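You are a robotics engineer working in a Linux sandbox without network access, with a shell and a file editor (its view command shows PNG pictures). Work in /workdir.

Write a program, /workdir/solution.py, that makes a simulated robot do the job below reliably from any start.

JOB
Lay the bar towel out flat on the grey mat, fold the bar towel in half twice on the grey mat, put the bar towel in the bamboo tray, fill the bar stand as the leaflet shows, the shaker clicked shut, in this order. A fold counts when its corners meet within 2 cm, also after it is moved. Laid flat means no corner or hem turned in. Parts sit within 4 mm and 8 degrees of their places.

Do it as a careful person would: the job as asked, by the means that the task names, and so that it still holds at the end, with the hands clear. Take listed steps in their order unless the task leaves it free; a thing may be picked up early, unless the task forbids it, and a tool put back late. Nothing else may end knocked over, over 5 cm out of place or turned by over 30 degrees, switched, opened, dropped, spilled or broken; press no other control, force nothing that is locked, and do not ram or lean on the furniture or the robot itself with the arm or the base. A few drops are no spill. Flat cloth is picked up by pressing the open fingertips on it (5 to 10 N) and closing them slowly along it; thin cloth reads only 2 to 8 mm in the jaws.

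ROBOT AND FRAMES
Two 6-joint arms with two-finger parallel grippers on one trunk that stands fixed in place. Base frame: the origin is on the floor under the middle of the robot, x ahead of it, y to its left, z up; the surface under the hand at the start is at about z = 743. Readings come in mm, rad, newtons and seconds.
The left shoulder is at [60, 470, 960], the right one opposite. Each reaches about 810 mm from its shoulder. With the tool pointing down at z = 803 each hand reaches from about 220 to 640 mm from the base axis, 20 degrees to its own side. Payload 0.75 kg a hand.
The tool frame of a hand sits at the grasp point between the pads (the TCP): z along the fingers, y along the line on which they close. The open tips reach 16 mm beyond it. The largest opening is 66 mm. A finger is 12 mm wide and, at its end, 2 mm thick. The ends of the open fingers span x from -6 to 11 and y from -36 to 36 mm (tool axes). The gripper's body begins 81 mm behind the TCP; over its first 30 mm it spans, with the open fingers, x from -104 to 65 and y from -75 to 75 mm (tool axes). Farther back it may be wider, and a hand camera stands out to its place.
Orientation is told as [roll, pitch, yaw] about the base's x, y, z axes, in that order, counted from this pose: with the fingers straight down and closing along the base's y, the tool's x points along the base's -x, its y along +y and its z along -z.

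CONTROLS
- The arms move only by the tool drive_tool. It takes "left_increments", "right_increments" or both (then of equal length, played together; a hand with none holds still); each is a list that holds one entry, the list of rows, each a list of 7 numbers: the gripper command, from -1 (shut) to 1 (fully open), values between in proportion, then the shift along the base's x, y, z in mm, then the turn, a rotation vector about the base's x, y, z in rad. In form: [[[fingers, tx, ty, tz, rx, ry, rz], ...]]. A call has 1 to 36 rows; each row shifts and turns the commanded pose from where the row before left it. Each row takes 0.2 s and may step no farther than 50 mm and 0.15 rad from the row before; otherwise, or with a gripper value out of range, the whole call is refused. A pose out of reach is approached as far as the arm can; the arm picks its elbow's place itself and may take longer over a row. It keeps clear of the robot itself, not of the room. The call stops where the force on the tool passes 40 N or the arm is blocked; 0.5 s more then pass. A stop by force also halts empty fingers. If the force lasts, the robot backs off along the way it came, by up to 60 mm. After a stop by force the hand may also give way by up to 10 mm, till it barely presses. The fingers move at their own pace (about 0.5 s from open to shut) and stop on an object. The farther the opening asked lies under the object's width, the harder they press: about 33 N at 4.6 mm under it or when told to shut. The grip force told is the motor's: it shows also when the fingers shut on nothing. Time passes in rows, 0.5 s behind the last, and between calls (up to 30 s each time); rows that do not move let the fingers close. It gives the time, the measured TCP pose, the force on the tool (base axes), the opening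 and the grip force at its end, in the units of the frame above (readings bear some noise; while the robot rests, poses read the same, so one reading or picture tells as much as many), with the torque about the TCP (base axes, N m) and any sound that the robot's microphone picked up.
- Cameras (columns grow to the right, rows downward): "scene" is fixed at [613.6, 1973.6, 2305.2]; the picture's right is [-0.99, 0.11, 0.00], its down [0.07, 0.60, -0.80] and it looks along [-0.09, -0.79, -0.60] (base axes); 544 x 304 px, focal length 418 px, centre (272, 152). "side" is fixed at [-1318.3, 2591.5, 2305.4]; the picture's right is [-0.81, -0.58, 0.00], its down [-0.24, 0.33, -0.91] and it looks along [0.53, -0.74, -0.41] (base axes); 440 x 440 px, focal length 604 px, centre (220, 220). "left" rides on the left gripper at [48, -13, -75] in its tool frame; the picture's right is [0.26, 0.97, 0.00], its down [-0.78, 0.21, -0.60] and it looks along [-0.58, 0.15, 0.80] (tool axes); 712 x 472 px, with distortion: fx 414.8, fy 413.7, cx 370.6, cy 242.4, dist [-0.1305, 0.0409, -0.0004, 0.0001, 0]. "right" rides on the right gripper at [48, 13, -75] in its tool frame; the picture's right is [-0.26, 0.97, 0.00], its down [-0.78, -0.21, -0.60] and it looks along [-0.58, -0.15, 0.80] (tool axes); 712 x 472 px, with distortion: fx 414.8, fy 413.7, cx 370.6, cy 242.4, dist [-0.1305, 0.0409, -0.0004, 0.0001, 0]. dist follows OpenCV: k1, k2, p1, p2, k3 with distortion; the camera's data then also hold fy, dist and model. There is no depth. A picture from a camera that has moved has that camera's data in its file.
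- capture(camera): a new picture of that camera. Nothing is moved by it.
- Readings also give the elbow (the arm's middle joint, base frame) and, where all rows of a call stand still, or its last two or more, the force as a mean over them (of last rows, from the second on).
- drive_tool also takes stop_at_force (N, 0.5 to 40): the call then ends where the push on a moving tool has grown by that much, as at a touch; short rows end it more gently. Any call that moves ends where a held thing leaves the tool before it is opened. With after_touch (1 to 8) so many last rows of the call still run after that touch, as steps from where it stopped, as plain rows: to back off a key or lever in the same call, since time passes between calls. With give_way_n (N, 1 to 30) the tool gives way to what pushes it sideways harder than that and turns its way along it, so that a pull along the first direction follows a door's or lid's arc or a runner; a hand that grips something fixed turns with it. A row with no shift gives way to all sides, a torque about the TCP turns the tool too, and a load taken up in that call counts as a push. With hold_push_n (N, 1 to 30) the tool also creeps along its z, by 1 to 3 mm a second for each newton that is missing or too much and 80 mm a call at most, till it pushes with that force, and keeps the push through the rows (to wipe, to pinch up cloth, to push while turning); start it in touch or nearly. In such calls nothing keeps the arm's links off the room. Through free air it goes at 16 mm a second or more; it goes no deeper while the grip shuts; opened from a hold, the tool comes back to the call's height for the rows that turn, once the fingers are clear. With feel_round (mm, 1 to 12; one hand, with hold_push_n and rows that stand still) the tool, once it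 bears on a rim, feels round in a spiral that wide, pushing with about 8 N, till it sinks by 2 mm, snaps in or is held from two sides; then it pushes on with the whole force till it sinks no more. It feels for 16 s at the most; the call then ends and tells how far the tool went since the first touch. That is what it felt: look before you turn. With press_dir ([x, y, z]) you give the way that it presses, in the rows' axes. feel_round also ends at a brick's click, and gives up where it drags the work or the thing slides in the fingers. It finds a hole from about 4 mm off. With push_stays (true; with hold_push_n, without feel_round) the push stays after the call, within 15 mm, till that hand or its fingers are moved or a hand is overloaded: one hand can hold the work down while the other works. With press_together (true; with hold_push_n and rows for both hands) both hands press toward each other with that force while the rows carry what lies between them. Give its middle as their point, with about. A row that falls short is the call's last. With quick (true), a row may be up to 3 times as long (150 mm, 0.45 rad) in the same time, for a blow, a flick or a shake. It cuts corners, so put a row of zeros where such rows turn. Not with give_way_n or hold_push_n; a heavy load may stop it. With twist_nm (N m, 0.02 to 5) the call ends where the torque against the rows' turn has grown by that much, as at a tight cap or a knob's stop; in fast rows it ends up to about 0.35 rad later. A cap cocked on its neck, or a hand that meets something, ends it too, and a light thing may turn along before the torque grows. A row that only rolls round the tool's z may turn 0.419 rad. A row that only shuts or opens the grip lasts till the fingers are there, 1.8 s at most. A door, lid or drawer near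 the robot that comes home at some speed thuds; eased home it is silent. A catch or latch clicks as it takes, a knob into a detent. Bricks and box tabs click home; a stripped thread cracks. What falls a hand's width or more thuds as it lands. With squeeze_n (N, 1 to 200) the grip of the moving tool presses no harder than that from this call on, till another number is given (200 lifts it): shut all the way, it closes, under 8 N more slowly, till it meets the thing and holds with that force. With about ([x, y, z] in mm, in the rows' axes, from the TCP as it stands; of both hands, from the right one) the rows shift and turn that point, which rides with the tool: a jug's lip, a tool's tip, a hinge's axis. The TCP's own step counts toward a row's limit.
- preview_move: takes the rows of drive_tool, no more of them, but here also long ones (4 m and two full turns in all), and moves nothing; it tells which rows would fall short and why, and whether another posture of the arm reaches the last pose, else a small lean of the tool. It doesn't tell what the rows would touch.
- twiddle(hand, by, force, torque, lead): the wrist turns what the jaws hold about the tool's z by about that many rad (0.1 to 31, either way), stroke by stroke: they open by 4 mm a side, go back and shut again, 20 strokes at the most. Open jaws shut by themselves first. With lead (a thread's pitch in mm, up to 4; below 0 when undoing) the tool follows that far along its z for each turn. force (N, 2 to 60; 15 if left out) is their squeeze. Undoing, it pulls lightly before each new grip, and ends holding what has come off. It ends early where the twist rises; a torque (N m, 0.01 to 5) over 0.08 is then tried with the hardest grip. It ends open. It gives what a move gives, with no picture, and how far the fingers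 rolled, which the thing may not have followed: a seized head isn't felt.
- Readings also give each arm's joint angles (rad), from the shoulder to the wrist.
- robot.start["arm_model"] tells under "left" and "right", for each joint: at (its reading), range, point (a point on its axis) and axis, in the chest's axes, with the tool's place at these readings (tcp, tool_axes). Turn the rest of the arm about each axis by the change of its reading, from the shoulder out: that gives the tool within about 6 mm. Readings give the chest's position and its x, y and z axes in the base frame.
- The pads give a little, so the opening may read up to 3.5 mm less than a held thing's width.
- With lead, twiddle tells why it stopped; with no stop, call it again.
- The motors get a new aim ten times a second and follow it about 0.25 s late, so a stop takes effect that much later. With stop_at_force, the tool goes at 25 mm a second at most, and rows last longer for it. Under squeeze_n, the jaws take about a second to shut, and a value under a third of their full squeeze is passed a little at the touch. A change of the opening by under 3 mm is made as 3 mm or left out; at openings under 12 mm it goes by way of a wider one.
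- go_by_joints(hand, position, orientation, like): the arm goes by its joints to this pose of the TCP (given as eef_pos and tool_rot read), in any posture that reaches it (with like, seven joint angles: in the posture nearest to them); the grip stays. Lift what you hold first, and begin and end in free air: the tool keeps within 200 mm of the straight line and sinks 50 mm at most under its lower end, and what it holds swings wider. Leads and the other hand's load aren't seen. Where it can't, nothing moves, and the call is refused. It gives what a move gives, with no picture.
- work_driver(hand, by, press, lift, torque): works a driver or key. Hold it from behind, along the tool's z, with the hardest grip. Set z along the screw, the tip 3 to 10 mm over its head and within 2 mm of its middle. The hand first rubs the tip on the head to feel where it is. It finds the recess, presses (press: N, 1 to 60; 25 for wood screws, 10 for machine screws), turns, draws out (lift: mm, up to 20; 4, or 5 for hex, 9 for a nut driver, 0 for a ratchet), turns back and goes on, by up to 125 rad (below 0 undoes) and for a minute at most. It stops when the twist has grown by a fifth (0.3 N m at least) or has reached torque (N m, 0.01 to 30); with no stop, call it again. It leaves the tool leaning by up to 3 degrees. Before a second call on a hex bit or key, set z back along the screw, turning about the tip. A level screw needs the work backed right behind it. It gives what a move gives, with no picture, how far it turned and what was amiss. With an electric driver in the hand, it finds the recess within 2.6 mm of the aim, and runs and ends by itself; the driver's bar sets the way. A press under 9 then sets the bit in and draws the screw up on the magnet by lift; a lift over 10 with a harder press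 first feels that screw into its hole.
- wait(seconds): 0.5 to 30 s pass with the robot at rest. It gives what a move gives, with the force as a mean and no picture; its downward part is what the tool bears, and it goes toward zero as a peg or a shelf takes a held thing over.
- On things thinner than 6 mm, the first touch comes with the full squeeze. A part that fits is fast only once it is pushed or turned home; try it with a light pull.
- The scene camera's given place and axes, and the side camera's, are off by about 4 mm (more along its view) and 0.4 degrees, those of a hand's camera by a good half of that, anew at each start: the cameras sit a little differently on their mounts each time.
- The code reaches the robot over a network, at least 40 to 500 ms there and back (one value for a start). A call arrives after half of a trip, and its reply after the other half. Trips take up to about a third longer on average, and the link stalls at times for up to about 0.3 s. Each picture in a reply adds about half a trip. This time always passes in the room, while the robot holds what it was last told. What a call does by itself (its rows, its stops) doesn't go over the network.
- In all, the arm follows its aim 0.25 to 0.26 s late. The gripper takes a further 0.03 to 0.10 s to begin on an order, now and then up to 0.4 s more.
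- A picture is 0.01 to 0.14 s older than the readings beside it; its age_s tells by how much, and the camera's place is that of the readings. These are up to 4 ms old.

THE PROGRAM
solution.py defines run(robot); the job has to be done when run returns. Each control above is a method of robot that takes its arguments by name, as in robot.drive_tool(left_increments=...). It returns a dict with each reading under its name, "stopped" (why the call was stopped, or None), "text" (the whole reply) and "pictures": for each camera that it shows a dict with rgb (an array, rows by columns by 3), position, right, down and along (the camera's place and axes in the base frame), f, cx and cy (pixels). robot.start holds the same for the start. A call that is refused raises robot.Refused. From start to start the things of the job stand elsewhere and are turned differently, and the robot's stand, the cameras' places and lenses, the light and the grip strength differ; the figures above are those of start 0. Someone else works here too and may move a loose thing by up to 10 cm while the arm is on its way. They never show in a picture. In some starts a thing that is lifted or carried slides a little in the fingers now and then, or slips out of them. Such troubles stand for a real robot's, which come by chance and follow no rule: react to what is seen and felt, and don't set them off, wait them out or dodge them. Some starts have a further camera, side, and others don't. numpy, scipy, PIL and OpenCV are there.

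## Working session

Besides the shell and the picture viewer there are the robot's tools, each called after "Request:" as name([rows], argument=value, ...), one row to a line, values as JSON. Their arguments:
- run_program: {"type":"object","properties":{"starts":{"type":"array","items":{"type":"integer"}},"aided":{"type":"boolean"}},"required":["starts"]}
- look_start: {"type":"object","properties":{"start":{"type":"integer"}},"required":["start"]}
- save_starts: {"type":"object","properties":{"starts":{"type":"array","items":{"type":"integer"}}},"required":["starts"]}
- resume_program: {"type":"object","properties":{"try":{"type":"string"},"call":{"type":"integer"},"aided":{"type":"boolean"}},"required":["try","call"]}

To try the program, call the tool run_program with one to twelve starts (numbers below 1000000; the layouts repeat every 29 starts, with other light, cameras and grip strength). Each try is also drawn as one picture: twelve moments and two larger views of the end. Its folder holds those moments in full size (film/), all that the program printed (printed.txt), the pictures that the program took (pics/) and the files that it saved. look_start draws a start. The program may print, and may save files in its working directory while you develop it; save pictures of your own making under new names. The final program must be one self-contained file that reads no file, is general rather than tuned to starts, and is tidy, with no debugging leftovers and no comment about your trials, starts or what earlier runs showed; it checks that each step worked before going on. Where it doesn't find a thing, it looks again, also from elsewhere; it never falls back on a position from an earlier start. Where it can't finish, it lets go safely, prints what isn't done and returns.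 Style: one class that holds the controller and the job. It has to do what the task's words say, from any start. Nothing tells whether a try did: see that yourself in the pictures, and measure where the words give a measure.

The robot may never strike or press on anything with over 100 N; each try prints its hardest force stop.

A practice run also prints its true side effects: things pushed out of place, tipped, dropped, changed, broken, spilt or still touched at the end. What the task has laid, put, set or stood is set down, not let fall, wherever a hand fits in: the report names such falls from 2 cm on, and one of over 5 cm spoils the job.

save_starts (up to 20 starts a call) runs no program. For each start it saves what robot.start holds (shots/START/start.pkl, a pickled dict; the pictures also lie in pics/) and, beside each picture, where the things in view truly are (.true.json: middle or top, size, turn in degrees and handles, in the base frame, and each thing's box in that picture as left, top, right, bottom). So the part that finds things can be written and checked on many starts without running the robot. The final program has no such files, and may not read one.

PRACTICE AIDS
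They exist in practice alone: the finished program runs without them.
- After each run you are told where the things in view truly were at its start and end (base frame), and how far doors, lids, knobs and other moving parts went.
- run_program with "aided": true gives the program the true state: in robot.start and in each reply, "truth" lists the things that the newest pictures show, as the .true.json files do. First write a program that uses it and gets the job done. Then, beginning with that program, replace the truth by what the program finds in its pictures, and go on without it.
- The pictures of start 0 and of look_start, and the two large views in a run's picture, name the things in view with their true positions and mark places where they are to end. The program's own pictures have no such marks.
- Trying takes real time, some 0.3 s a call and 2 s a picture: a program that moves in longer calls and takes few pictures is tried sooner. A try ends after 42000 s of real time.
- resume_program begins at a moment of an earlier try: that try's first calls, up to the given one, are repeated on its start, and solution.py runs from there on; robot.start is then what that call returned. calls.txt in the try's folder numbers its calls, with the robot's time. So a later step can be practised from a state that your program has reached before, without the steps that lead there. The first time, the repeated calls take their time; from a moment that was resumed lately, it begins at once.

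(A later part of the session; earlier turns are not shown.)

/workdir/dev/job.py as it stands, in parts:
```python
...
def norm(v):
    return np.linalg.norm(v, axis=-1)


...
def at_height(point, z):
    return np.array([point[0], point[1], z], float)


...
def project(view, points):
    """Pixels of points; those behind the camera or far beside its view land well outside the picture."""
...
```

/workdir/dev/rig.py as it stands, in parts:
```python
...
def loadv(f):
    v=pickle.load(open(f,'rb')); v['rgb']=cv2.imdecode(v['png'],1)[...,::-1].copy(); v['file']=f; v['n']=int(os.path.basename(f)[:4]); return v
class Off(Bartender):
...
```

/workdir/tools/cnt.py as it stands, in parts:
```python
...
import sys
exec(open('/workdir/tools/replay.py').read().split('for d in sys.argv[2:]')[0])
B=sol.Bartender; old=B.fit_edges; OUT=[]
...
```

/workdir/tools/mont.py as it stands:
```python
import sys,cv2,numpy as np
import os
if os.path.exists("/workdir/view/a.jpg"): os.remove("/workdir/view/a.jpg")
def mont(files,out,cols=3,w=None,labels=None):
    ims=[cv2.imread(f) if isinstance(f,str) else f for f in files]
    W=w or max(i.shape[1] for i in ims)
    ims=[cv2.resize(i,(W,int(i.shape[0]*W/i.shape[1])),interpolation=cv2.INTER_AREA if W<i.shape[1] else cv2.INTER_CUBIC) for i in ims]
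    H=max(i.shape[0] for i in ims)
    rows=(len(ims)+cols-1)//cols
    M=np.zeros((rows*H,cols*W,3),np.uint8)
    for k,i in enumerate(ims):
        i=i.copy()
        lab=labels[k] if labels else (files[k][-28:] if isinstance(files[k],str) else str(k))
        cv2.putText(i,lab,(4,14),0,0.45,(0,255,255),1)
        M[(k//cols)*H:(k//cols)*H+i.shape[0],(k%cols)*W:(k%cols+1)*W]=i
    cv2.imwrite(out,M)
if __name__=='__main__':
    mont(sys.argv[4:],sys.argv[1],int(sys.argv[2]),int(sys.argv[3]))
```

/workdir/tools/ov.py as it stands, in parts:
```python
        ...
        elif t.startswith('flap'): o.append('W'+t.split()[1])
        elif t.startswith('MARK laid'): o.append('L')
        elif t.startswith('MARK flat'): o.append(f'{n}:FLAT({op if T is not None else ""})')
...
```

```bash
cd /workdir && cat dev/ex.py; ls runs/127_start52/v | head -5; cat tools/fc4.py; for d in runs/*_start*; do [ -f $d/out.txt ] && grep -q 'MARK f2' $d/out.txt && [ -d $d/v ] && echo ${d:5:3}; done | uniq -c | tr '\n' ' '; cat runs/140_start327/pics/229_left.json | head -c 900
```

```text
from rig import *
def go(main,state=None):
    def run(robot):
        b=Rig(robot,state(robot) if callable(state) else state)
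        try: main(b)
        except Exception: b.say(traceback.format_exc()[-700:])
        b.mark('end')
    return run
def st(run,name):
    def f(robot):
        s=int(re.search(r'start(\d+)',os.getcwd()).group(1))
        return sorted(glob.glob(f'/workdir/runs/{run}_start{s}/state_*_{name}.pkl'))[-1]
    return f
def overview(b,hands=HANDS):
    g={}
    for h in hands:
        R=attitude(-SIDE[h]*1.57,0.0)
        p=b.mat+[-70,SIDE[h]*310,340]
        while b.reach(h,(p,R)) is None: p=p+[0,SIDE[h]*8,-3]
        g[h]=(p,R)
    b.opening={h:66 for h in HANDS}
    b.swing(g)
    vs=[b.see_towel(b.look(h)) for h in hands]; b.tw(); return vs
def tc(b): return b.corners()
def down(b,h,p,heading=None):
    heading=b.outward(h,p) if heading is None else heading
    q,R=b.touch_pose(h,at_height(p,744),heading)
    b.swing({h:(q+60*UP,R)}); b.glide({h:[(q+4*UP,R)]},25)
def hold(b,h,p,n=14):
    b.opening[h]=40; down(b,h,p); b.drive({h:np.zeros((4,6))},hold_push_n=n,press_dir=[0,0,-1],push_stays=True)
def wipe(b,h,p,q,n=2,w=0):
    b.opening[h]=w; down(b,h,p); b.drive({h:np.zeros((3,6))},hold_push_n=n,press_dir=[0,0,-1])
    e,R=b.touch_pose(h,at_height(q,b.tip(h)[2]),b.outward(h,q))
    b.glide({h:[(e,R)]},15,hold_push_n=n,press_dir=[0,0,-1]); b.say('wiped',b.tip(h)-q,b.force(h)); b.shift([h],50*UP)
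def spread(b,hands,w,n=4):
    ramp=np.r_[[0]*4,np.arange(8,w,8),w,w]
    b.drive({h:np.zeros((len(ramp),6)) for h in hands},{h:ramp for h in hands},hold_push_n=n,press_dir=[0,0,-1])
def closeups(b,idx):
    cs=tc(b)
    for h,i in idx: b.look_at(h,cs[i],b.outward(h,cs[i]),200)
def runno(): return int(re.search(r'runs/(\d+)',os.getcwd()).group(1))
def sv(b,n):
    views,pts=b.survey_mat(); m,a,s=rectangle(pts); b.say('RECT',n,m-b.mat,bearing(a[:,0]),s,len(pts)); b.mark(n); return views,m,a,s
def peek(b,h,target,heading,d=300):
    v=b.look_at(h,target,heading,d); b.tw(); return v
def edge_pinch(b,h,edge,inward,bite=36,w=50,roll=0.05,push=8,layers=2):
    side=np.sign(inward[1]); heading=bearing(inward)-side*np.pi/2
    point=at_height(edge+(bite-w/2)*inward,744.5)
    p,R=b.touch_pose(h,point,heading); T=turn(roll*np.cross(inward,UP))
    b.come_down({h:(point+T@(p-point),T@R)},w)
    ramp=np.r_[[w]*4,np.arange(w-8,2,-8),0,0]
    rows=np.outer(-np.diff(ramp,prepend=w)/2,np.r_[inward,0,0,0])
    if b.drive({h:rows},{h:ramp},hold_push_n=push,press_dir=[0,0,-1]): b.say('resend'); b.set_fingers([h],0,3)
    b.say('edge',b.gap(h),b.tip(h)-edge)
def tipped(b,h,tip,rot):
    axis=np.cross(compass(b.outward(h,tip)),UP)*[1,0.0,1]
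    for t in np.arange(0,1.2,0.04):
        R=turn(t*unit(axis))@rot; p=tip-R@TIP
        if b.reach(h,(p+10*UP,R)) is not None and b.reach(h,(p,R)) is not None: return p,R
def flip(b,m,a,end=148):
    p,rot=b.pose('right')
    def at(y,z): return {'right':tipped(b,'right',at_height(m+y*a[:,1],744+z),rot)}
    b.carry([at(-140,30),at(-110,70),at(-50,100),at(20,100),at(90,70),at(end-8,25),at(end,8)],20); b.look('right'); b.look('left'); b.tw()
def both_pinch(b,h,edge,inward,ell=22,w=50,stub=8,roll=0.025,push=7,follow=0.0):
    side=np.sign(inward[1]); heading=bearing(inward)-side*np.pi/2; ax=np.cross(inward,UP)
    def pose(c,r,z=745.5):
        point=at_height(edge+c*inward,z); p,R=b.touch_pose(h,point,heading); T=turn(r*ax); return point+T@(p-point),T@R
    b.come_down({h:pose(ell-w/2,-0.1,748)},w)
    back=stub+w-ell
    b.drive({h:np.outer([0]*4+[back/5]*5+[0],np.r_[inward,0,0,0])},hold_push_n=3,press_dir=[0,0,-1]); b.look(h)
    b.say('back',b.tip(h)-edge)
    b.glide({h:[pose(stub+w/2,roll,747)]}); b.look(h); b.say('level',b.tip(h)-edge,b.pose(h)[1][2,1]*100)
    ramp=np.r_[[w]*4,np.arange(w-8,2,-8),0,0]
    rows=np.outer(-np.diff(ramp,prepend=w)/2*follow,np.r_[inward,0,0,0])
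    if b.drive({h:rows},{h:ramp},hold_push_n=push,press_dir=[0,0,-1]): b.say('resend'); b.set_fingers([h],0,3)
    b.say('both',b.gap(h),b.tip(h)-edge,b.pose(h)[1][2,1]*100)
def ep2(b,h,edge,inward,bite=56,w=66,dh=6.5,push=7,most=0.35,zb=743):
    """inner finger stays, outer finger scrapes along the mat"""
    best=None
    for side in (1,-1):
        heading=bearing(inward)-side*np.pi/2
        if best is None or np.cos(heading-b.outward(h,edge))>best[0]: best=np.cos(heading-b.outward(h,edge)),heading
    heading=best[1]; ax=np.cross(inward,UP)
    def pose(g,lean,dz=0):
        r=np.arcsin(min(dh/max(g,1),np.sin(most))); R=turn(-r*ax*-1)@attitude(heading,lean)
        if R[:,2]@inward<0: R=turn(-r*ax)@attitude(heading,lean)
        point=at_height(edge+(bite-g/2*np.cos(r))*inward,zb+g/2*np.sin(r)+dz)
        return point-R@(TIP+[min(5,25*lean),0,0]),R
    for lean in np.arange(0,0.8,0.05):
        if all(b.reach(h,pose(g,lean,dz)) is not None for g,dz in ((w,70),(w,-8),(8,-8),(8,20))): break
    b.come_down({h:pose(w,lean)},w)
    b.drive({h:np.zeros((4,6))},hold_push_n=push,press_dir=[0,0,-1]); b.say('touch',lean,b.tip(h)-edge,b.pose(h)[1][2,1]*100); b.look(h)
    ramp=np.r_[w,np.arange(w-7,8,-7),0,0]
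    ps=[pose(max(g,10),lean) for g in np.r_[w,ramp]]
    rows=np.array([np.r_[q[0]-p[0],turn_vector(q[1]@p[1].T)] for p,q in zip(ps,ps[1:])])
    if b.drive({h:rows},{h:ramp},hold_push_n=push,press_dir=[0,0,-1]): b.say('resend'); b.set_fingers([h],0,3)
    b.say('edge',b.gap(h),b.tip(h)-edge,b.pose(h)[1][2,1]*100)
def rolled(b,h,tip,rho,yaw=0.0):
    for r in np.arange(rho,0.9,0.05):
        for lean in (0,0.1,0.2,0.3):
            R=turn(yaw*UP)@turn([r,0,0])@attitude(0,lean); p=tip-R@TIP
            if b.reach(h,(p+[0,4,10],R)) is not None and b.reach(h,(p,R)) is not None: return p,R
def flip2(b,m,a,bite,off,rho=-0.6):
    x=m[0]+off; y0=b.tip('right')[1]; D=m[1]+187-(b.mat[1]+5)
    def at(y,z,r): return {'right':rolled(b,'right',np.array([x,y,744+z]),r)}
    b.carry([at(y0,35,0.35),at(y0-D+10,45,0.35)],20)
    v=b.see_towel(b.look_at('left',b.mat+[-50,0,0],-1.57,380)); b.tw()
    cs=[max(v['corners'],key=lambda c:c['point']@[s,1,0])['point'] for s in (1,-1)]; b.say('left end',cs)
    x=cs[0][0]-(67-off); e=(cs[0][1]+cs[1][1])/2-bite; y1=b.tip('right')[1]
    b.swing({'left':(np.array([480,300,900]),attitude(-2.0,0.4))})
    b.carry([at(y1+f*(e-y1),z,0.35+f*(rho-0.35)) for f,z in ((0.12,90),(0.35,120),(0.6,110),(0.85,65),(0.97,30),(1,16))],20)
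    b.say('flipped',b.tip('right')-[x,e,744],b.pose('right')[1][:,2]*100); b.look('right'); b.look('left'); b.tw()
def unroll(b,pts,w0=16,push=4,dh=2.5):
    def pose(h,w):
        R=turn([0,dh/w,0])@attitude(-SIDE[h]*np.pi/2,0.0)
        return at_height(pts[h]+[w0/2-w/2,0,0],CLOTH_Z+1+dh/2)-R@TIP,R
    b.come_down({h:pose(h,w0) for h in HANDS},w0)
    b.drive(dict.fromkeys(HANDS,np.zeros((4,6))),**pressing(push))
    ramp=np.r_[np.linspace(w0,66,9),66,66]
    b.drive({h:increments([pose(h,w) for w in ramp]) for h in HANDS},dict.fromkeys(HANDS,ramp[1:]),**pressing(push)); b.look('left'); b.look('right')
    b.rise(HANDS,50)
def edge2(b,pts,bites,way=1,push=7,dh=2.0,out=8):
    """pts: points on the hem; way=1: far hem"""
    leans={h:np.arccos(-b.touch_pose(h,pts[h],-SIDE[h]*np.pi/2)[1][2,2]) for h in HANDS}
    def pose(h,w):
        w=max(w,10)
        R=turn([0,way*dh/w,0])@attitude(-SIDE[h]*np.pi/2,leans[h])
        return at_height(pts[h]+[way*(w/2-bites[h]),0,0],MAT_Z+dh/2)-R@lowest_tip(leans[h]),R
    ramp={h:np.r_[[bites[h]+out]*5,np.linspace(bites[h]+out,0,6),0,0] for h in HANDS}
    b.come_down({h:pose(h,ramp[h][0]) for h in HANDS},max(bites.values())+out)
    if b.drive({h:increments([pose(h,w) for w in ramp[h]]) for h in HANDS},{h:ramp[h][1:] for h in HANDS},**pressing(push)): b.set_fingers(HANDS,0,3)
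    b.rise(HANDS,30); b.say('edge2',[b.gap(h) for h in HANDS]); b.look('left'); b.look('right')
def two_layer(b,h,along,bite,thick,force,pics=False):
    import job
    s=SIDE[h]; job.PINCH_FORCE=force
    b.look_at(h,b.towel_place()+[-30,s*170,0],-s*1.3,280)
    C=b.corners(); I=np.argsort(-s*C[:,1])[:2]; far=at_height([C[I,0].mean(),s*(s*C[I,1]).max()],744)
    b.take_edge(h,b.edge_path(h,far-[along,0,0],np.array([0.,-s,0]),thick,bite),bite)
    g=b.gap(h); p=b.pose(h); b.glide({h:[raised(p,35)]},20); b.look(h); D=b.corners()
    b.say('TEST',h[0],along,bite,thick,force,'pre',(C[I[0]]-C[I[1]]).round(),'gap',g,b.gap(h),(D[I]-b.tip(h)).round().tolist())
    b.glide({h:[(p[0]+[0,s*(bite-8),CLOTH_Z+10-(p[0]+p[1]@TIP)[2]],p[1])]},20); b.let_go([h])
def slide(b,h,point,way,z=None,force=2,w=50):
    pose=b.touch_pose(h,at_height(point,MAT_Z+(z or 12)),-SIDE[h]*np.pi/2)
    b.come_down({h:pose},w); t0=b.tip(h); n=int(norm(way)/5)+1
    if z: b.glide({h:[pose]},5); t0=b.tip(h); b.glide({h:[(pose[0]+way,pose[1])]},5)
    else: b.drive({h:np.r_[np.zeros((4,6)),np.tile(np.r_[way/n,0,0,0],(n,1))]},**pressing(force))
    t1=b.tip(h); f=b.force(h); b.shift([h],50*UP,step=15); b.look_at(h,point,-SIDE[h]*1.3,290)
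    b.say('SLIDE',h,z,force,way,'moved',t1-t0,'z',t1[2]-MAT_Z,f); b.tw()
def topend(b):
    C=b.corners(); return at_height(C[2:].mean(0)-[68,0,0],CLOTH_Z)
def watch(b,h,target,heading,lean,d):
    for l in np.arange(lean,-0.5,-0.1):
        p=b.viewing_pose(h,target,attitude(heading,l),d)
        if b.reach(h,p) is not None: break
    b.swing({h:p}); b.look(h)
def step(b,h,shift,opening,n=2,spin=(0,0,0)):
    b.drive({h:np.tile(np.r_[shift,spin]/n,(n,1))},{h:opening}); b.look(h); b.look(OTHER[h]); b.say('step',shift,opening,b.tip(h)-b.mat,np.round(b.corners()-b.mat).astype(int).tolist())
def rep(b,*a):
    b.look('left'); b.say(*a,b.tip('right')-b.mat,np.round(b.corners()-b.mat).astype(int).tolist(),b.truth['bar towel']['top_z'])
def two2(b,h,along,bite,thick,force,mid=False):
    import job
    s=SIDE[h]; job.PINCH_FORCE=force
    b.look_at(h,b.towel_place()+[-30,s*170,0],-s*1.3,280)
    C=b.corners(); I=np.argsort(-s*C[:,1])[:2]; I=I[np.argsort(C[I,2])]; inward=np.array([0.,-s,0])
    e=b.find_end(h,at_height(C[I].mean(0)-[68,0,0],744),inward)+[68-along,0,0]
    path=b.edge_path(h,e,inward,thick,bite); op=edge_openings(bite); inc=increments(path)
    b.come_down({h:path[0]},op[0])
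    if mid:
        b.drive({h:inc[:8]},{h:op[1:9]},**pressing(force)); b.look(h); inc=inc[8:]; op=op[8:]
    b.drive({h:inc},{h:op[1:]},**pressing(force)); z=b.tip(h)-e-bite*inward
    if b.now['stopped']: b.set_fingers([h],0,3)
    p=b.pose(h); b.rise([h],30); b.shift([h],35*UP,step=20); b.look(h); D=b.corners()
    b.say('TEST',h[0],along,bite,thick,force,'pre',(C[I[0]]-C[I[1]]).round(),z,'gap',b.gap(h),(D[I]-b.tip(h)).round().astype(int).tolist())
    b.glide({h:[(p[0]+[0,s*(bite-12),8],p[1])]},20); b.let_go([h])
def spose(tip,roll,w,lean=0.0):
    R=turn([roll,0,0])@attitude(0.0,lean)
    return np.array(tip,float)-R@(TIP-[0,w/2+2,0]),R
def ltip(b): return placed(b.pose('right'),TIP-[0,b.gap('right')/2+2,0])
def rp(b,*a):
    b.look('left'); b.say(*a,ltip(b)-b.mat,b.gap('right'),np.round(b.corners()-b.mat).astype(int).tolist(),b.truth['bar towel']['top_z'])
def rend(b):
    b.look_at('right',b.towel_place()+[-30,-170,0],1.3,280)
    C=b.corners(); I=np.argsort(C[:,1])[:2]
    return b.find_edge('right',at_height(C[I].mean(0)-[135,0,0],CLOTH_Z),compass(0.),compass(np.pi/2),68)
def sp(tip,roll,w,spin=0.0):
    R=turn([roll,0,0])@attitude(-spin)
    return np.array(tip,float)-R@(TIP-[0,w/2,0]),R
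def lt(b): return placed(b.pose('right'),TIP-[0,b.gap('right')/2,0])
def glide_open(b,h,poses,ws):
    q=b.joints(h); tr=[]
    for p in poses:
        q=b.reach(h,p,q); tr.append(q)
    slack=b.slack[h]; last=b.joints(h); aims=[b.aim_of(h,last,slack)]
    for j in tr:
        slack=np.clip(slack+(j-last)*4/JOINT_PLAY,-1,1); aims.append(b.aim_of(h,j,slack)); last=j
    b.drive({h:increments(aims)},{h:np.array(ws)}); b.slack[h]=slack
def smove(b,a,c,n):
    # a,c = (x,y,z,roll,w,spin)
    S=np.linspace(a,c,n+1)[1:]
    glide_open(b,'right',[sp(s[:3],*s[3:]) for s in S],S[:,4])
def fold1k(b,towel,rho=0.65):
    half,along=169,towel['axes'][:,1]
    R=turn([rho,0,0])@attitude(-np.pi/2)
    b.pinch({'left':b.touch_pose('left',towel['middle']+half*along,bearing(-along)),'right':(towel['middle']-(half-6)*along-R@lowest_tip(-rho),R)},PLEAT)
    place=b.towel_place()
    b.carry([b.pair(place+[x,0,z],half)|{'right':(place+[x,-half+6,z]-R@lowest_tip(-rho),R)} for x,z in((0,170),(60,135),(-10,60),(-70,20),(-100,6))],20)
    b.let_go(['left']); b.mark('f1k')
def press_at(b,h,p,heading,w=0):
    b.come_down({h:b.touch_pose(h,at_height(p,CLOTH_Z),heading)},w)
def stroke(b,h,p,q,f,w=14):
    press_at(b,h,p,bearing(p-q),w); n=int(norm(q-p)/7)+1
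    b.drive({h:np.r_[np.zeros((3,6)),np.tile(np.r_[at_height(q-p,0)/n,0,0,0],(n,1))]},**pressing(f)); b.say('stroke',b.tip(h)-q,b.force(h),b.now['stopped']); b.rise([h],60)
def pin(b,h,p,f=12):
    press_at(b,h,p,-SIDE[h]*np.pi/2,50); b.drive({h:np.zeros((5,6))},push_stays=True,**pressing(f))
def insp(b,h,p):
    c=b.inspect_corner(h,at_height(p,CLOTH_Z)); b.say('corner',h,round(c['score'],2)); b.tw(); return c
def ypose(h,tip,lean,yaw):
    R=turn(yaw*UP)@turn([-SIDE[h]*lean,0,0])@attitude(-np.pi/2)
    return np.array(tip,float)-R@TIP,R
def rq(b,*a):
    b.look('right'); b.say(*a,b.tip('right')-b.mat,b.tip('left')-b.mat,b.gap('right'),b.gap('left'),np.round(b.corners()-b.mat).astype(int).tolist(),b.truth['bar towel']['top_z'])
def handover(b,yaw=0.3,up=(75,18,88),down=44):
    h='right'; t0=b.tip(h); u=compass(yaw+np.pi/2); t=at_height(t0,MAT_Z)+up
    b.glide({h:[ypose(h,t0+[15,3,40],0.65,0.1),ypose(h,t,0.65,yaw)]},15); t=b.tip(h); rp(b,'lifted')
    l=t+27*u+2*UP; b.opening['left']=44
    b.swing({'left':ypose('left',l+50*u+50*UP,1.0,yaw)}); b.glide({'left':[ypose('left',l,1.0,yaw)]},12); b.settle({'left':ypose('left',l,1.0,yaw)},2.5,1)
    b.set_fingers(['left'],0,4); rq(b,'taken')
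    b.set_fingers([h],34,2); rq(b,'open')
    b.glide({h:[ypose(h,t-down*UP+6*u,0.9,yaw)]},10); rq(b,'slid')
    b.set_fingers([h],0,4); rq(b,'closed')
    b.set_fingers(['left'],30,2); b.glide({'left':[ypose('left',l+30*u+60*UP,1.0,yaw)]},20)
    a=np.r_[t0[0]+50,t0[1],MAT_Z+8,0.8,2,0.7]
    watch(b,'left',a[:3],-0.55,0.5,250); rp(b,'free')
    b.glide({h:[sp(a[:3]+[8,5,20],.85,2,.9),sp(a[:3],*a[3:])]},15); rp(b,'laid')
    for d,rest,n in (([0,0,-2],[0.8,30,0.6],4),([0,2,0],[0.8,30,0.0],6),([0,0,2],[0.78,0,0],8)):
        c=np.r_[a[:3]+d,rest]; smove(b,a,c,n); a=c
    rp(b,'pivoted')
    b.shift([h],[0,0,60]); rp(b,'up'); rq(b,'up')
0002_left.pkl
0003_right.pkl
0006_left.pkl
0008_left.pkl
0010_left.pkl
# fc4.py GLOB.. : store stripe patches of all recorded strips and folded towels
import sys; sys.path[:0]=['/workdir/dev']
from rig import *
def prof(view,towel):
    corner = towel["points"][(towel["points"] @ towel["axes"] @ [0.6, 1, 0]).argmax()]
    points = corner + np.dstack(np.mgrid[-48:22, -92:23]) @ towel["axes"].T[:2]
    return on_chart(view["tint"], points), grow(on_chart(view["towel"], points) > 0.5, -2)
R=[]
for d in sorted(sum((glob.glob('/workdir/runs/'+g) for g in sys.argv[1:]),[])):
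    L=open(d+'/out.txt').read().split('\n'); b=Off(d); b.say=lambda *a:0; V=sorted(glob.glob(d+'/v/*')); N=[int(os.path.basename(f)[:4]) for f in V]
    TT=lambda l:np.array(eval(l[l.index('[['):l.index(']]')+2]),float); kind=None
    for i,l in enumerate(L):
        if 'TRUE' in l: T=TT(l)
        if 'MARK flat' in l: m=T.mean(0); idx=[int(((T-m)@[a,s,0]).argmax()) for a,s in((-1,1),(1,1),(1,-1),(-1,-1))]
        for k,w in(('MARK f1','strip'),('MARK f2','mat'),('MARK tray','tray'),('Trouble',None)):
            if k in l: kind=w
        if 'RECT' in l and kind:
            n=int(l[1:l.index(']')]); k=max(j for j in range(len(N)) if N[j]<=n); vs=[b.see_towel(loadv(f)) for f in (V[k-1:k+1] if kind!='strip' else [V[k]])]; T=TT(L[i+1])[idx]
            if kind=='strip': vs[0]['towel'][:,:int(T[:2,1].max()+b.mat[1]-150-CHART_ORIGIN[1])]=False
            t=b.measure_towel([vs[0],vs[-1]]); S=T[:2] if kind=='strip' else T
            R.append(dict(run=d[14:].replace('start',''),n=n,kind=kind,P=[prof(v,t) for v in vs],margin=15.3 if idx[1 if kind=='strip' else 3] in(1,2) else 23.3,D=norm(S[:,None,:2]-S[None,:,:2]).max(),S=(S-S[-1])@t['axes']))
pickle.dump(R,open('/workdir/data/fc4.pkl','wb')); print(len(R))
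      2 021       1 023       1 027       1 028       4 029       2 046       5 049       1 051       6 060       1 066       6 067       8 068       9 081      10 089      12 090      12 092      12 097       4 098       9 101      11 119      12 121      10 123      12 124       6 127 {"position": [368.1, 339.9, 1192.0], "right": [0.9499, 0.3106, -0.0331], "down": [0.2783, -0.7938, 0.5409], "along": [0.1417, -0.523, -0.8404], "f": 414.8, "cx": 370.6, "cy": 242.4, "fy": 413.7, "dist": [-0.1305, 0.0409, -0.0004, 0.0001, 0], "model": "radial", "age_s": 0.047}
```

```bash
cd /workdir && cat src/05_funcs.py | sed -n 1,263p
```

```text
class Trouble(Exception):
    """A step of the job cannot be carried out."""


def norm(v):
    return np.linalg.norm(v, axis=-1)


def unit(v):
    v = np.asarray(v, float)
    return v / np.maximum(np.linalg.norm(v, axis=-1, keepdims=True), 1e-12)


def turn(vector):
    return Rotation.from_rotvec(vector).as_matrix()


def turn_vector(matrix):
    return Rotation.from_matrix(matrix).as_rotvec()


def wrap(angle):
    return (angle + np.pi) % (2 * np.pi) - np.pi


def bearing(v):
    return np.arctan2(v[1], v[0])


def compass(angle):
    return np.stack([np.cos(angle), np.sin(angle), np.zeros_like(angle)], axis=-1)


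def at_height(point, z):
    return np.array([point[0], point[1], z], float)


def attitude(heading, lean=0.0, spin=0.0):
    """Tool rotation with the fingers swung by lean from straight down toward heading, then spun about them."""
    return turn(heading * UP) @ turn([0.0, -lean, 0.0]) @ FINGERS_DOWN @ turn(-spin * UP)


def increments(poses):
    """Rows of shift and turn that lead through poses."""
    return np.array([np.r_[b[0] - a[0], turn_vector(b[1] @ a[1].T)] for a, b in zip(poses, poses[1:])])


def pressing(force):
    """The options of a move during which the tool presses down."""
    return {"hold_push_n": force, "press_dir": [0, 0, -1]}


def sample(image, pixels):
    """Interpolated values of a one-channel image at (column, row) places of any shape."""
    return ndimage.map_coordinates(image, [pixels[..., 1], pixels[..., 0]], order=1, mode="nearest")


def soften(residuals, scale):
    """Residuals under a Cauchy loss, so that outliers weigh little in a least-squares fit."""
    return np.sign(residuals) * scale * np.sqrt(np.log1p((residuals / scale) ** 2))


def correlation(a, b):
    return unit((a - a.mean()).ravel()) @ unit((b - b.mean()).ravel())


def lens_rays(view, pixels):
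    """Rays through pixels, in the camera's axes."""
    pixels = np.asarray(pixels, float).reshape(-1, 1, 2)
    if not len(pixels):
        return np.zeros((0, 3))
    matrix = np.array([[view["f"], 0, view["cx"]], [0, view["fy"], view["cy"]], [0, 0, 1]])
    flat = cv2.undistortPointsIter(pixels, matrix, np.asarray(view["dist"]), None, None, (3, 20, 1e-6))
    return np.c_[flat.reshape(-1, 2), np.ones(len(pixels))]


def rays(view, pixels):
    return unit(lens_rays(view, pixels) @ view["axes"].T)


def on_level(view, pixels, z):
    """Where the rays through pixels meet the level plane at height z."""
    ray = rays(view, pixels)
    return view["eye"] + ray * ((z - view["eye"][2]) / np.minimum(ray[:, 2], -1e-3))[:, None]


def project(view, points):
    """Pixels of points; those behind the camera or far beside its view land well outside the picture."""
    local = (np.asarray(points, float) - view["eye"]) @ view["axes"]
    flat = np.clip(local[..., :2] / np.maximum(local[..., 2:], 1e-3), -3, 3)
    x, y = flat[..., 0], flat[..., 1]
    k1, k2, p1, p2, k3 = view["dist"]
    r2 = x * x + y * y
    radial = 1 + r2 * (k1 + r2 * (k2 + r2 * k3))
    u = x * radial + 2 * p1 * x * y + p2 * (r2 + 2 * x * x)
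    v = y * radial + p1 * (r2 + 2 * y * y) + 2 * p2 * x * y
    return np.stack([view["f"] * u + view["cx"], view["fy"] * v + view["cy"]], axis=-1)


def in_picture(view, pixels, margin=4):
    size = np.array(view["rgb"].shape[1::-1])
    return ((pixels >= margin) & (pixels < size - margin)).all(axis=-1)


def meet(origins, directions):
    """The point nearest to several rays, and its largest distance from them."""
    across = np.eye(3) - np.einsum("ni,nj->nij", directions, directions)
    point = np.linalg.lstsq(across.sum(0), np.einsum("nij,nj->i", across, origins), rcond=None)[0]
    return point, norm(np.einsum("nij,nj->ni", across, point - np.asarray(origins))).max()


def disc(radius):
    return cv2.getStructuringElement(cv2.MORPH_ELLIPSE, (2 * radius + 1, 2 * radius + 1))


def grow(mask, radius):
    """Dilate a mask, or erode it for a negative radius."""
    change = cv2.dilate if radius > 0 else cv2.erode
    return change(mask.astype(np.uint8), disc(abs(radius))) > 0


def magenta(rgb):
    """How far a colour lies from green: high for the towel, near zero for greys, low for wood, lowest for gold."""
    image = np.log(cv2.GaussianBlur(rgb.astype(np.float32), (0, 0), 0.8) + 15)
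    return image[..., 0] + image[..., 2] - 2 * image[..., 1]


def chart(view, image, z):
    """A picture redrawn on the level plane at height z, indexed by x and y in mm from CHART_ORIGIN."""
    x, y = np.mgrid[:CHART_SIZE[0] // 4, :CHART_SIZE[1] // 4] * 4 + 1.5
    pixels = project(view, np.dstack([x, y, np.full(x.shape, z)]) + CHART_ORIGIN).astype(np.float32)
    return cv2.remap(image.astype(np.float32), cv2.resize(pixels, CHART_SIZE[::-1]), None, cv2.INTER_LINEAR)


def on_chart(image, points):
    return sample(image.astype(np.float32, copy=False), (np.asarray(points) - CHART_ORIGIN)[..., 1::-1])


def chart_points(cells, z):
    return np.c_[cells, np.full(len(cells), z)] + CHART_ORIGIN


def largest_patch(mask):
    labels, count = ndimage.label(mask)
    return labels == 1 + np.bincount(labels.ravel())[1:].argmax() if count else mask


def fit_line(points):
    """Middle and direction (from the first point toward the last) of a line through points, and their scatter."""
    middle = points.mean(0)
    _, spread, axes = np.linalg.svd(points - middle, full_matrices=False)
    return middle, axes[0] * np.sign(axes[0] @ (points[-1] - points[0]) + 1e-9), spread[1] / np.sqrt(len(points))


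def outline(mask, z):
    """Points 1 mm apart, anticlockwise around a patch of the chart."""
    contour = max(cv2.findContours(mask.astype(np.uint8), cv2.RETR_EXTERNAL, cv2.CHAIN_APPROX_NONE)[0], key=len)
    cells = ndimage.gaussian_filter1d(contour[:, 0, ::-1].astype(float), 1.5, axis=0, mode="wrap")
    length = np.r_[0, np.cumsum(norm(np.diff(cells, axis=0)))]
    return chart_points(np.column_stack([np.interp(np.arange(length[-1]), length, column) for column in cells.T]), z)


def rectangle(points):
    """Middle, axes (nearest to the base's) and size of a patch that is about rectangular."""
    angle = np.radians(cv2.minAreaRect(points[:, :2].astype(np.float32))[2])
    axes = turn(wrap(4 * angle) / 4 * UP)
    low, high = np.percentile(points @ axes, [2, 98], axis=0)
    return axes @ (low + high) / 2, axes, (high - low)[:2] / 0.96


def depth_in(profile, points):
    """How far points lie inside a round part, given in the part's own axes; negative outside."""
    heights, radii = profile.T
    inward = np.interp(points[..., 2], heights, radii) - norm(points[..., :2])
    level = np.minimum(points[..., 2] - heights[0], heights[-1] - points[..., 2])
    return np.where(np.maximum(inward, level) < 0, -np.hypot(inward, level), np.minimum(inward, level))


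def hidden_by(profile, eye, points, behind=False):
    """Whether a round part lies on the lines of sight before points, or also behind them; all in the part's axes."""
    way = unit(points - eye)
    size = profile[-1, 0] / 2 + 20
    lengths = (way @ (profile[-1, 0] / 2 * UP - eye))[:, None] + np.linspace(-size, size, 50)
    inside = depth_in(profile, eye + lengths[..., None] * way[:, None]) > 0.3
    return (inside & (behind | (lengths < norm(points - eye)[:, None]))).any(1)


def ring(height, radius):
    """Points about 4 mm apart on a level circle, and its tangents there."""
    angles = np.linspace(0, 2 * np.pi, int(1.6 * radius), endpoint=False)
    return radius * compass(angles) + height * UP, compass(angles + np.pi / 2)


def silhouette(profile, eye):
    """Points and tangents of a round part's outline and top rim as seen from an eye, in the part's axes."""
    pieces = [ring(*vertex) for vertex in profile[::-1]]
    for (z0, r0), (z1, r1) in zip(profile, profile[1:]):
        cosine = (r0 + (r1 - r0) / (z1 - z0) * (eye[2] - z0)) / norm(eye[:2])
        for way in (1, -1) if abs(cosine) < 1 else ():
            out = compass(bearing(eye) + way * np.arccos(cosine))
            line = np.linspace(r0 * out + z0 * UP, r1 * out + z1 * UP, int((z1 - z0) / 5) + 2)
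            pieces.append((line, np.tile(unit(line[1] - line[0]), (len(line), 1))))
    points, tangents = map(np.concatenate, zip(*pieces))
    keep = ~hidden_by(profile, eye, points, True) | (points[:, 2] == min(profile[-1, 0], eye[2]))
    return points[keep], tangents[keep]


def hand_shape(opening):
    """Points on the fingers and on the front faces of the gripper's body and cameras, in the tool frame."""
    points = []
    for z in np.linspace(-81, 16, 15):
        low, high, thick = (np.interp(z, [-55, -12, 16], ends) for ends in ([-30, -12, -2], [30, 14, 9], [22, 13, 3]))
        points += [(x, side * (opening / 2 + y), z) for x in np.linspace(low, high, 5) for y in (1.6 - z / 10, thick)
                   for side in (1, -1)]
    for low, high, half, z in ((-28, 28, 75, -81), (35, 68, 35, -72), (-110, -40, 25, -100)):
        points += [(x, y, z) for x in np.linspace(low, high, 6) for y in np.linspace(-half, half, half // 6 + 1)]
    return np.array(points)


def placed(pose, points):
    return pose[0] + points @ pose[1].T


def raised(pose, height):
    return pose[0] + height * UP, pose[1]


def lowest_tip(lean):
    """The point in the tool frame with which leaning fingers touch a level surface."""
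    return TIP + [np.clip(25 * lean, -5, 5), 0, 0]


def slanted(tip, roll, spin=0.0, lean=0.0, yaw=0.0, opening=0.0):
    """A pose with the fingers swung to the left by roll and ahead by lean, and the lower fingertip at a point.

    Without spin the fingers close along y, with a quarter turn along x.
    """
    rotation = turn(yaw * UP) @ turn([roll, 0, 0]) @ attitude(0.0, lean, -spin)
    return tip - rotation @ (TIP - [0, opening / 2, 0]), rotation


def slow_closing(opening):
    return np.r_[[opening] * 6, np.arange(opening - 7, 5, -7), 0, 0]


def edge_pose(point, inward, rotation, thickness, opening):
    """A pose with the inner fingertip at a point on cloth of some thickness, and the outer one down on the mat."""
    roll = min(thickness / max(opening, 14), EDGE_ROLL)
    rolled = turn(roll * np.cross(inward, UP)) @ rotation
    tip = at_height(point, MAT_Z) + max(opening, 10) / 2 * (roll * UP - inward)
    return tip - rolled @ lowest_tip(-rotation[2, 0]), rolled


def grip_pose(name, foot, heading, lean):
    rotation = attitude(heading, lean)
    return foot + GRIPS[name][0] * UP - rotation @ PAD, rotation


def grip_width(name, height=None):
    """How wide a part is at its usual grip, or at another height."""
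    return 2 * np.interp((height or GRIPS[name][0]) + 3, *PROFILES[name].T)
```

```bash
cd /workdir && cat dev/rig.py | head -70; cat > tools/gape.py <<'EOF'
# gape.py : store the views of all recorded folded towels (mat + tray) with true corners
import sys; sys.path[:0]=['/workdir/dev']
from rig import *
R=[]
TT=lambda l:np.array(eval(l[l.index('[['):l.index(']]')+2]),float)
for d in sorted(glob.glob('/workdir/runs/*_start*')):
    if not 81<=int(d[14:17])<=127 or not os.path.exists(d+'/out.txt') or not os.path.isdir(d+'/v'): continue
    L=open(d+'/out.txt').read().split('\n')
    if not any('MARK flat' in l for l in L): continue
    b=Off(d); V=sorted(glob.glob(d+'/v/*')); N=[int(os.path.basename(f)[:4]) for f in V]; kind=None; lays=0
    for i,l in enumerate(L):
        if 'TRUE' in l: T=TT(l)
        if 'MARK laid' in l: lays+=1
        if 'flat?' in l: fl=l[l.index('flat?')+5:]
        if 'MARK flat' in l: m=T.mean(0); idx=[int(((T-m)@[a,s,0]).argmax()) for a,s in((-1,1),(1,1),(1,-1),(-1,-1))]; cur=dict(d=d,flat=fl,Tflat=T[idx],idx=idx,lays=lays,nflat=int(l[1:l.index(']')]))
        for k,w in(('MARK f1',None),('MARK f2','mat'),('MARK tray','tray'),('Trouble',None)):
            if k in l: kind=w
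        if 'RECT' in l and kind:
            n=int(l[1:l.index(']')]); k=max(j for j in range(len(N)) if N[j]<=n)
            cur[kind]=dict(n=n,files=V[k-1:k+1],T=TT(L[i+1])[idx]+b.mat,ok=not any('Trouble' in x for x in L[i:i+5]))
            if kind=='mat': R.append(cur)
            kind=None
pickle.dump(R,open('/workdir/data/gape.pkl','wb'))
D=lambda T,k=3:norm(T[:,None,:k]-T[None,:,:k]).max()
A=[r for r in R if 'tray' in r and r['tray']['ok']]
print(len(R),len(A),np.histogram([D(r['tray']['T']) for r in A],[0,5,10,15,18,20,25,30,99])[0])
for r in sorted(A,key=lambda r:-D(r['tray']['T']))[:24]:
    print(r['d'][14:],'lays',r['lays'],r['flat'],'mat %d tray %d/%d'%(D(r['mat']['T']),D(r['tray']['T'],2),D(r['tray']['T'])),(r['tray']['T']-r['tray']['T'][1])[[0,2,3]].round().astype(int).tolist())
print('rejected',[(r['d'][14:],int(D((r.get('tray') or r['mat'])['T']))) for r in R if not any(r is a for a in A)])
EOF
python3 tools/gape.py
```

```text
import os
os.environ['OMP_NUM_THREADS']='1'; os.environ['OPENBLAS_NUM_THREADS']='1'
import sys,pickle,time,traceback,re,glob
from job import *
cv2.setNumThreads(1)
np.set_printoptions(precision=1,suppress=True,linewidth=220)
def mine(b,p): return (np.array(p,float)-b.truth['grey mat']['top'])@turn(-b.mat_yaw*UP)+b.mat
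class Tap:
    def __init__(s,robot,rig): s._r=robot; s._g=rig; s.start=robot.start; s.Refused=robot.Refused
    def __getattr__(s,n):
        def f(**k):
            t=time.time(); o=getattr(s._r,n)(**k); g=s._g; g.n+=1
            if n!='capture': pickle.dump((g.n,n,k,{a:b for a,b in o.items() if a not in('truth','pictures','text')}),open('calls.pkl','ab'))
            if o.get('truth'): g.truth.update({x['name']:x for x in o['truth']})
            if n!='capture' and 'time' in o:
                hs=[h for h in HANDS if h+'_increments' in k]
                snd=[l for l in o['text'].split('\n') if re.search('sound|heard|click|thud|short|felt|feel',l)]
                print(g.n,n,{a:b for a,b in k.items() if 'incr' not in a},'t',o['time'],'real',round(time.time()-t),*[(h[0],len(k[h+'_increments'][0]),o[h+'_eef_pos'],o[h+'_contact_force'],o[h+'_finger_gap']) for h in hs],o['stopped'] or '',snd or '',file=g.calls,flush=True)
            return o
        return f
class Rig(Bartender):
    def __init__(s,robot,state=None):
        s.n=0; s.truth={x['name']:x for x in robot.start.get('truth',[])}
        s.out=open('out.txt','w'); s.calls=open('moves.txt','w'); os.makedirs('v',exist_ok=True)
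        s.start_no=int(re.search(r'start(\d+)',os.getcwd()).group(1))
        if state:
            s.__dict__.update(pickle.load(open(state,'rb'))); s.robot=Tap(robot,s); s.now=robot.start if 'left_eef_pos' in robot.start else s.now
        else: super().__init__(Tap(robot,s))
        pickle.dump((s.n,'start',{},{a:b for a,b in s.now.items() if a not in('truth','pictures','text')}),open('calls.pkl','wb'))
    def say(s,*a): print(f'[{s.n}]',*[np.round(x,2) if isinstance(x,float) else x for x in a],file=s.out,flush=True)
    def state(s): return {k:v for k,v in s.__dict__.items() if k not in('robot','out','calls')}
    def mark(s,name):
        pickle.dump(s.state(),open(f'state_{s.n}_{name}.pkl','wb')); s.say('MARK',name,'t',s.now.get('time'))
    def look(s,hand):
        v=super().look(hand); w={k:x for k,x in v.items() if k!='rgb'}; w['png']=cv2.imencode('.jpg',v['rgb'][...,::-1],[1,97,cv2.IMWRITE_JPEG_SAMPLING_FACTOR,cv2.IMWRITE_JPEG_SAMPLING_FACTOR_444])[1]; w['truth']=dict(s.truth)
        pickle.dump(w,open(f'v/{s.n:04d}_{hand}.pkl','wb')); v['n']=s.n; return v
    def corners(s): return mine(s,s.truth['bar towel']['own_corners'])
    def tw(s):
        t=s.truth.get('bar towel')
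        if t: s.say('   TRUE',np.round(s.corners()-s.mat).astype(int).tolist(),t['lies_open'],t['top_z'],{k:v for k,v in t.items() if k not in('name','centre','corners','own_corners','lies_open','top_z','box')} or '')
def loadv(f):
    v=pickle.load(open(f,'rb')); v['rgb']=cv2.imdecode(v['png'],1)[...,::-1].copy(); v['file']=f; v['n']=int(os.path.basename(f)[:4]); return v
class Off(Bartender):
    def __init__(s,f):
        if os.path.isdir(f): f=sorted(glob.glob(f+'/state_*.pkl'),key=os.path.getmtime)[-1]
        s.__dict__.update(pickle.load(open(f,'rb')))
    def say(s,*a): print(*a)
    def tw(s): pass
    def mark(s,n): pass
def _tr(s,name): return [t for n,t in s.truth.items() if n.endswith(name)][0]
def _foot(s,name):
    t=_tr(s,name); return mine(s,t['centre'])-PROFILES[name][-1,0]/2*UP
def _off(s,name,foot):
    try: return foot-_foot(s,name)
    except Exception: return ''
for c in (Rig,Off): c.tr=_tr; c.foot=_foot; c.off=_off
def calls(d):
    f=open(d+'/calls.pkl','rb'); o=[]
    while True:
        try: o.append(pickle.load(f))
        except EOFError: return o
Off.corners=Rig.corners
127 113 [ 1 31 41 18  5  7  6  4]
119_start211 lays 1  [81, 75, 83, 81] 8.0 mat 43 tray 42/42 [[-33, -2, 0], [9, -3, 0], [6, -7, 15]]
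090_start96 lays 1  [84, 68, 87, 81] 6.0 mat 31 tray 36/36 [[20, -2, -1], [32, -14, -1], [34, -14, 0]]
090_start87 lays 2  [25, 86, 82, 83] 13.0 mat 36 tray 33/34 [[0, 0, -4], [-24, -24, 1], [1, -11, 18]]
092_start124 lays 2  [79, 23, 87, 72] 11.0 mat 30 tray 28/30 [[-1, 2, -1], [-4, 12, 3], [-12, -15, 15]]
123_start246 lays 2  [56, 81, 83, 64] 11.0 mat 20 tray 25/27 [[0, -1, -2], [1, 3, 0], [17, -17, 11]]
097_start128 lays 1  [31, 84, 81, 78] 6.0 mat 30 tray 27/27 [[-13, -18, 1], [6, 2, 2], [5, -2, 13]]
123_start264 lays 4  [71, -100, 79, 81] 12.0 mat 25 tray 22/27 [[-3, 9, -1], [-2, 15, 1], [-8, -7, 16]]
101_start182 lays 2  [82, 35, 79, 86] 15.0 mat 20 tray 22/25 [[-2, -2, -2], [2, 4, 1], [-4, -18, 13]]
098_start148 lays 5  [-25, 87, 83, 73] 13.0 mat 25 tray 22/25 [[-7, 0, 0], [6, -3, 16], [11, -13, 13]]
097_start129 lays 3  [81, 87, 80, 80] 6.0 mat 31 tray 25/25 [[14, 17, -1], [20, 15, 2], [22, 2, 2]]
119_start208 lays 4  [60, 61, 77, 79] 8.0 mat 8 tray 24/24 [[1, 4, -2], [5, 6, 3], [19, -12, -1]]
097_start131 lays 3  [83, 73, 77, 42] 7.0 mat 21 tray 16/23 [[-1, 3, -2], [0, -5, 11], [6, -12, 14]]
090_start101 lays 1  [69, 88, 78, 79] 8.0 mat 24 tray 22/23 [[1, 11, -1], [1, 16, 4], [7, -6, 7]]
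123_start262 lays 2  [26, 85, 81, 72] 13.0 mat 24 tray 21/22 [[-1, -2, -1], [-7, -2, 3], [11, -14, 8]]
097_start146 lays 1  [85, 58, 87, 81] 13.0 mat 15 tray 20/22 [[-1, -2, -1], [-4, 6, 2], [7, -11, 11]]
081_start72 lays 1  [81, 86, 80, 83] 6.0 mat 15 tray 20/20 [[1, 1, -1], [4, 6, 2], [6, -14, 6]]
098_start152 lays 3  [82, 84, 85, 80] 4.0 mat 16 tray 19/20 [[0, 2, -2], [-4, 8, 0], [2, -11, 2]]
089_start76 lays 4  [83, 79, 64, 83] 4.0 mat 12 tray 19/19 [[-1, 3, -1], [1, 8, 3], [-2, -11, 6]]
090_start99 lays 1  [80, 79, 82, 87] 6.0 mat 20 tray 18/18 [[11, -2, -2], [15, -1, 3], [18, -4, 4]]
097_start130 lays 1  [85, 87, 81, 83] 4.0 mat 17 tray 17/18 [[1, 1, -2], [2, 9, 7], [10, -7, 1]]
097_start127 lays 1  [82, 61, 87, 81] 10.0 mat 13 tray 18/18 [[0, -1, -2], [1, 6, 1], [6, -12, 1]]
092_start106 lays 1  [7, 80, 88, 84] 9.0 mat 22 tray 18/18 [[-2, -1, -5], [-3, 9, 0], [4, -8, 2]]
089_start74 lays 2  [78, 81, 81, 81] 3.0 mat 23 tray 17/17 [[-2, 2, -1], [1, 15, -1], [2, -2, 2]]
089_start92 lays 3  [83, 86, 83, 82] 5.0 mat 14 tray 10/17 [[1, 0, -2], [2, 4, 12], [3, -6, 14]]
rejected [('081_start62', 12), ('081_start67', 20), ('081_start67', 17), ('081_start68', 51), ('081_start73', 18), ('089_start89', 116), ('097_start135', 19), ('097_start135', 17), ('098_start147', 34), ('098_start154', 31), ('101_start155', 89), ('119_start203', 34), ('119_start210', 27), ('124_start277', 22)]
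```

```bash
cd /workdir && cat > tools/gape2.py <<'EOF'
import sys; sys.path[:0]=['/workdir/dev','/workdir/tools']
from rig import *
from mont import mont
R=pickle.load(open('/workdir/data/gape.pkl','rb'))
D=lambda T,k=3:norm(T[:,None,:k]-T[None,:,:k]).max()
A=sorted([r for r in R if 'tray' in r and r['tray']['ok']],key=lambda r:-D(r['tray']['T']))
A=A[:17]+A[17::3][:31]
ims=[];L=[]
for r in A:
    v=loadv(r['mat']['files'][0]); u=project(v,at_height(r['mat']['T'][:2].mean(0),748)+[-12,-8,0]).round().astype(int)
    ims.append(v['rgb'][u[1]-22:u[1]+22,u[0]-28:u[0]+28][::-1,::-1,::-1].copy()); L.append('%s m%d t%d'%(r['d'][14:].replace('start',''),D(r['mat']['T']),D(r['tray']['T'])))
mont(ims,'/workdir/view/a.jpg',8,224,L)
EOF
python3 tools/gape2.py
```

```text
(no output)
```

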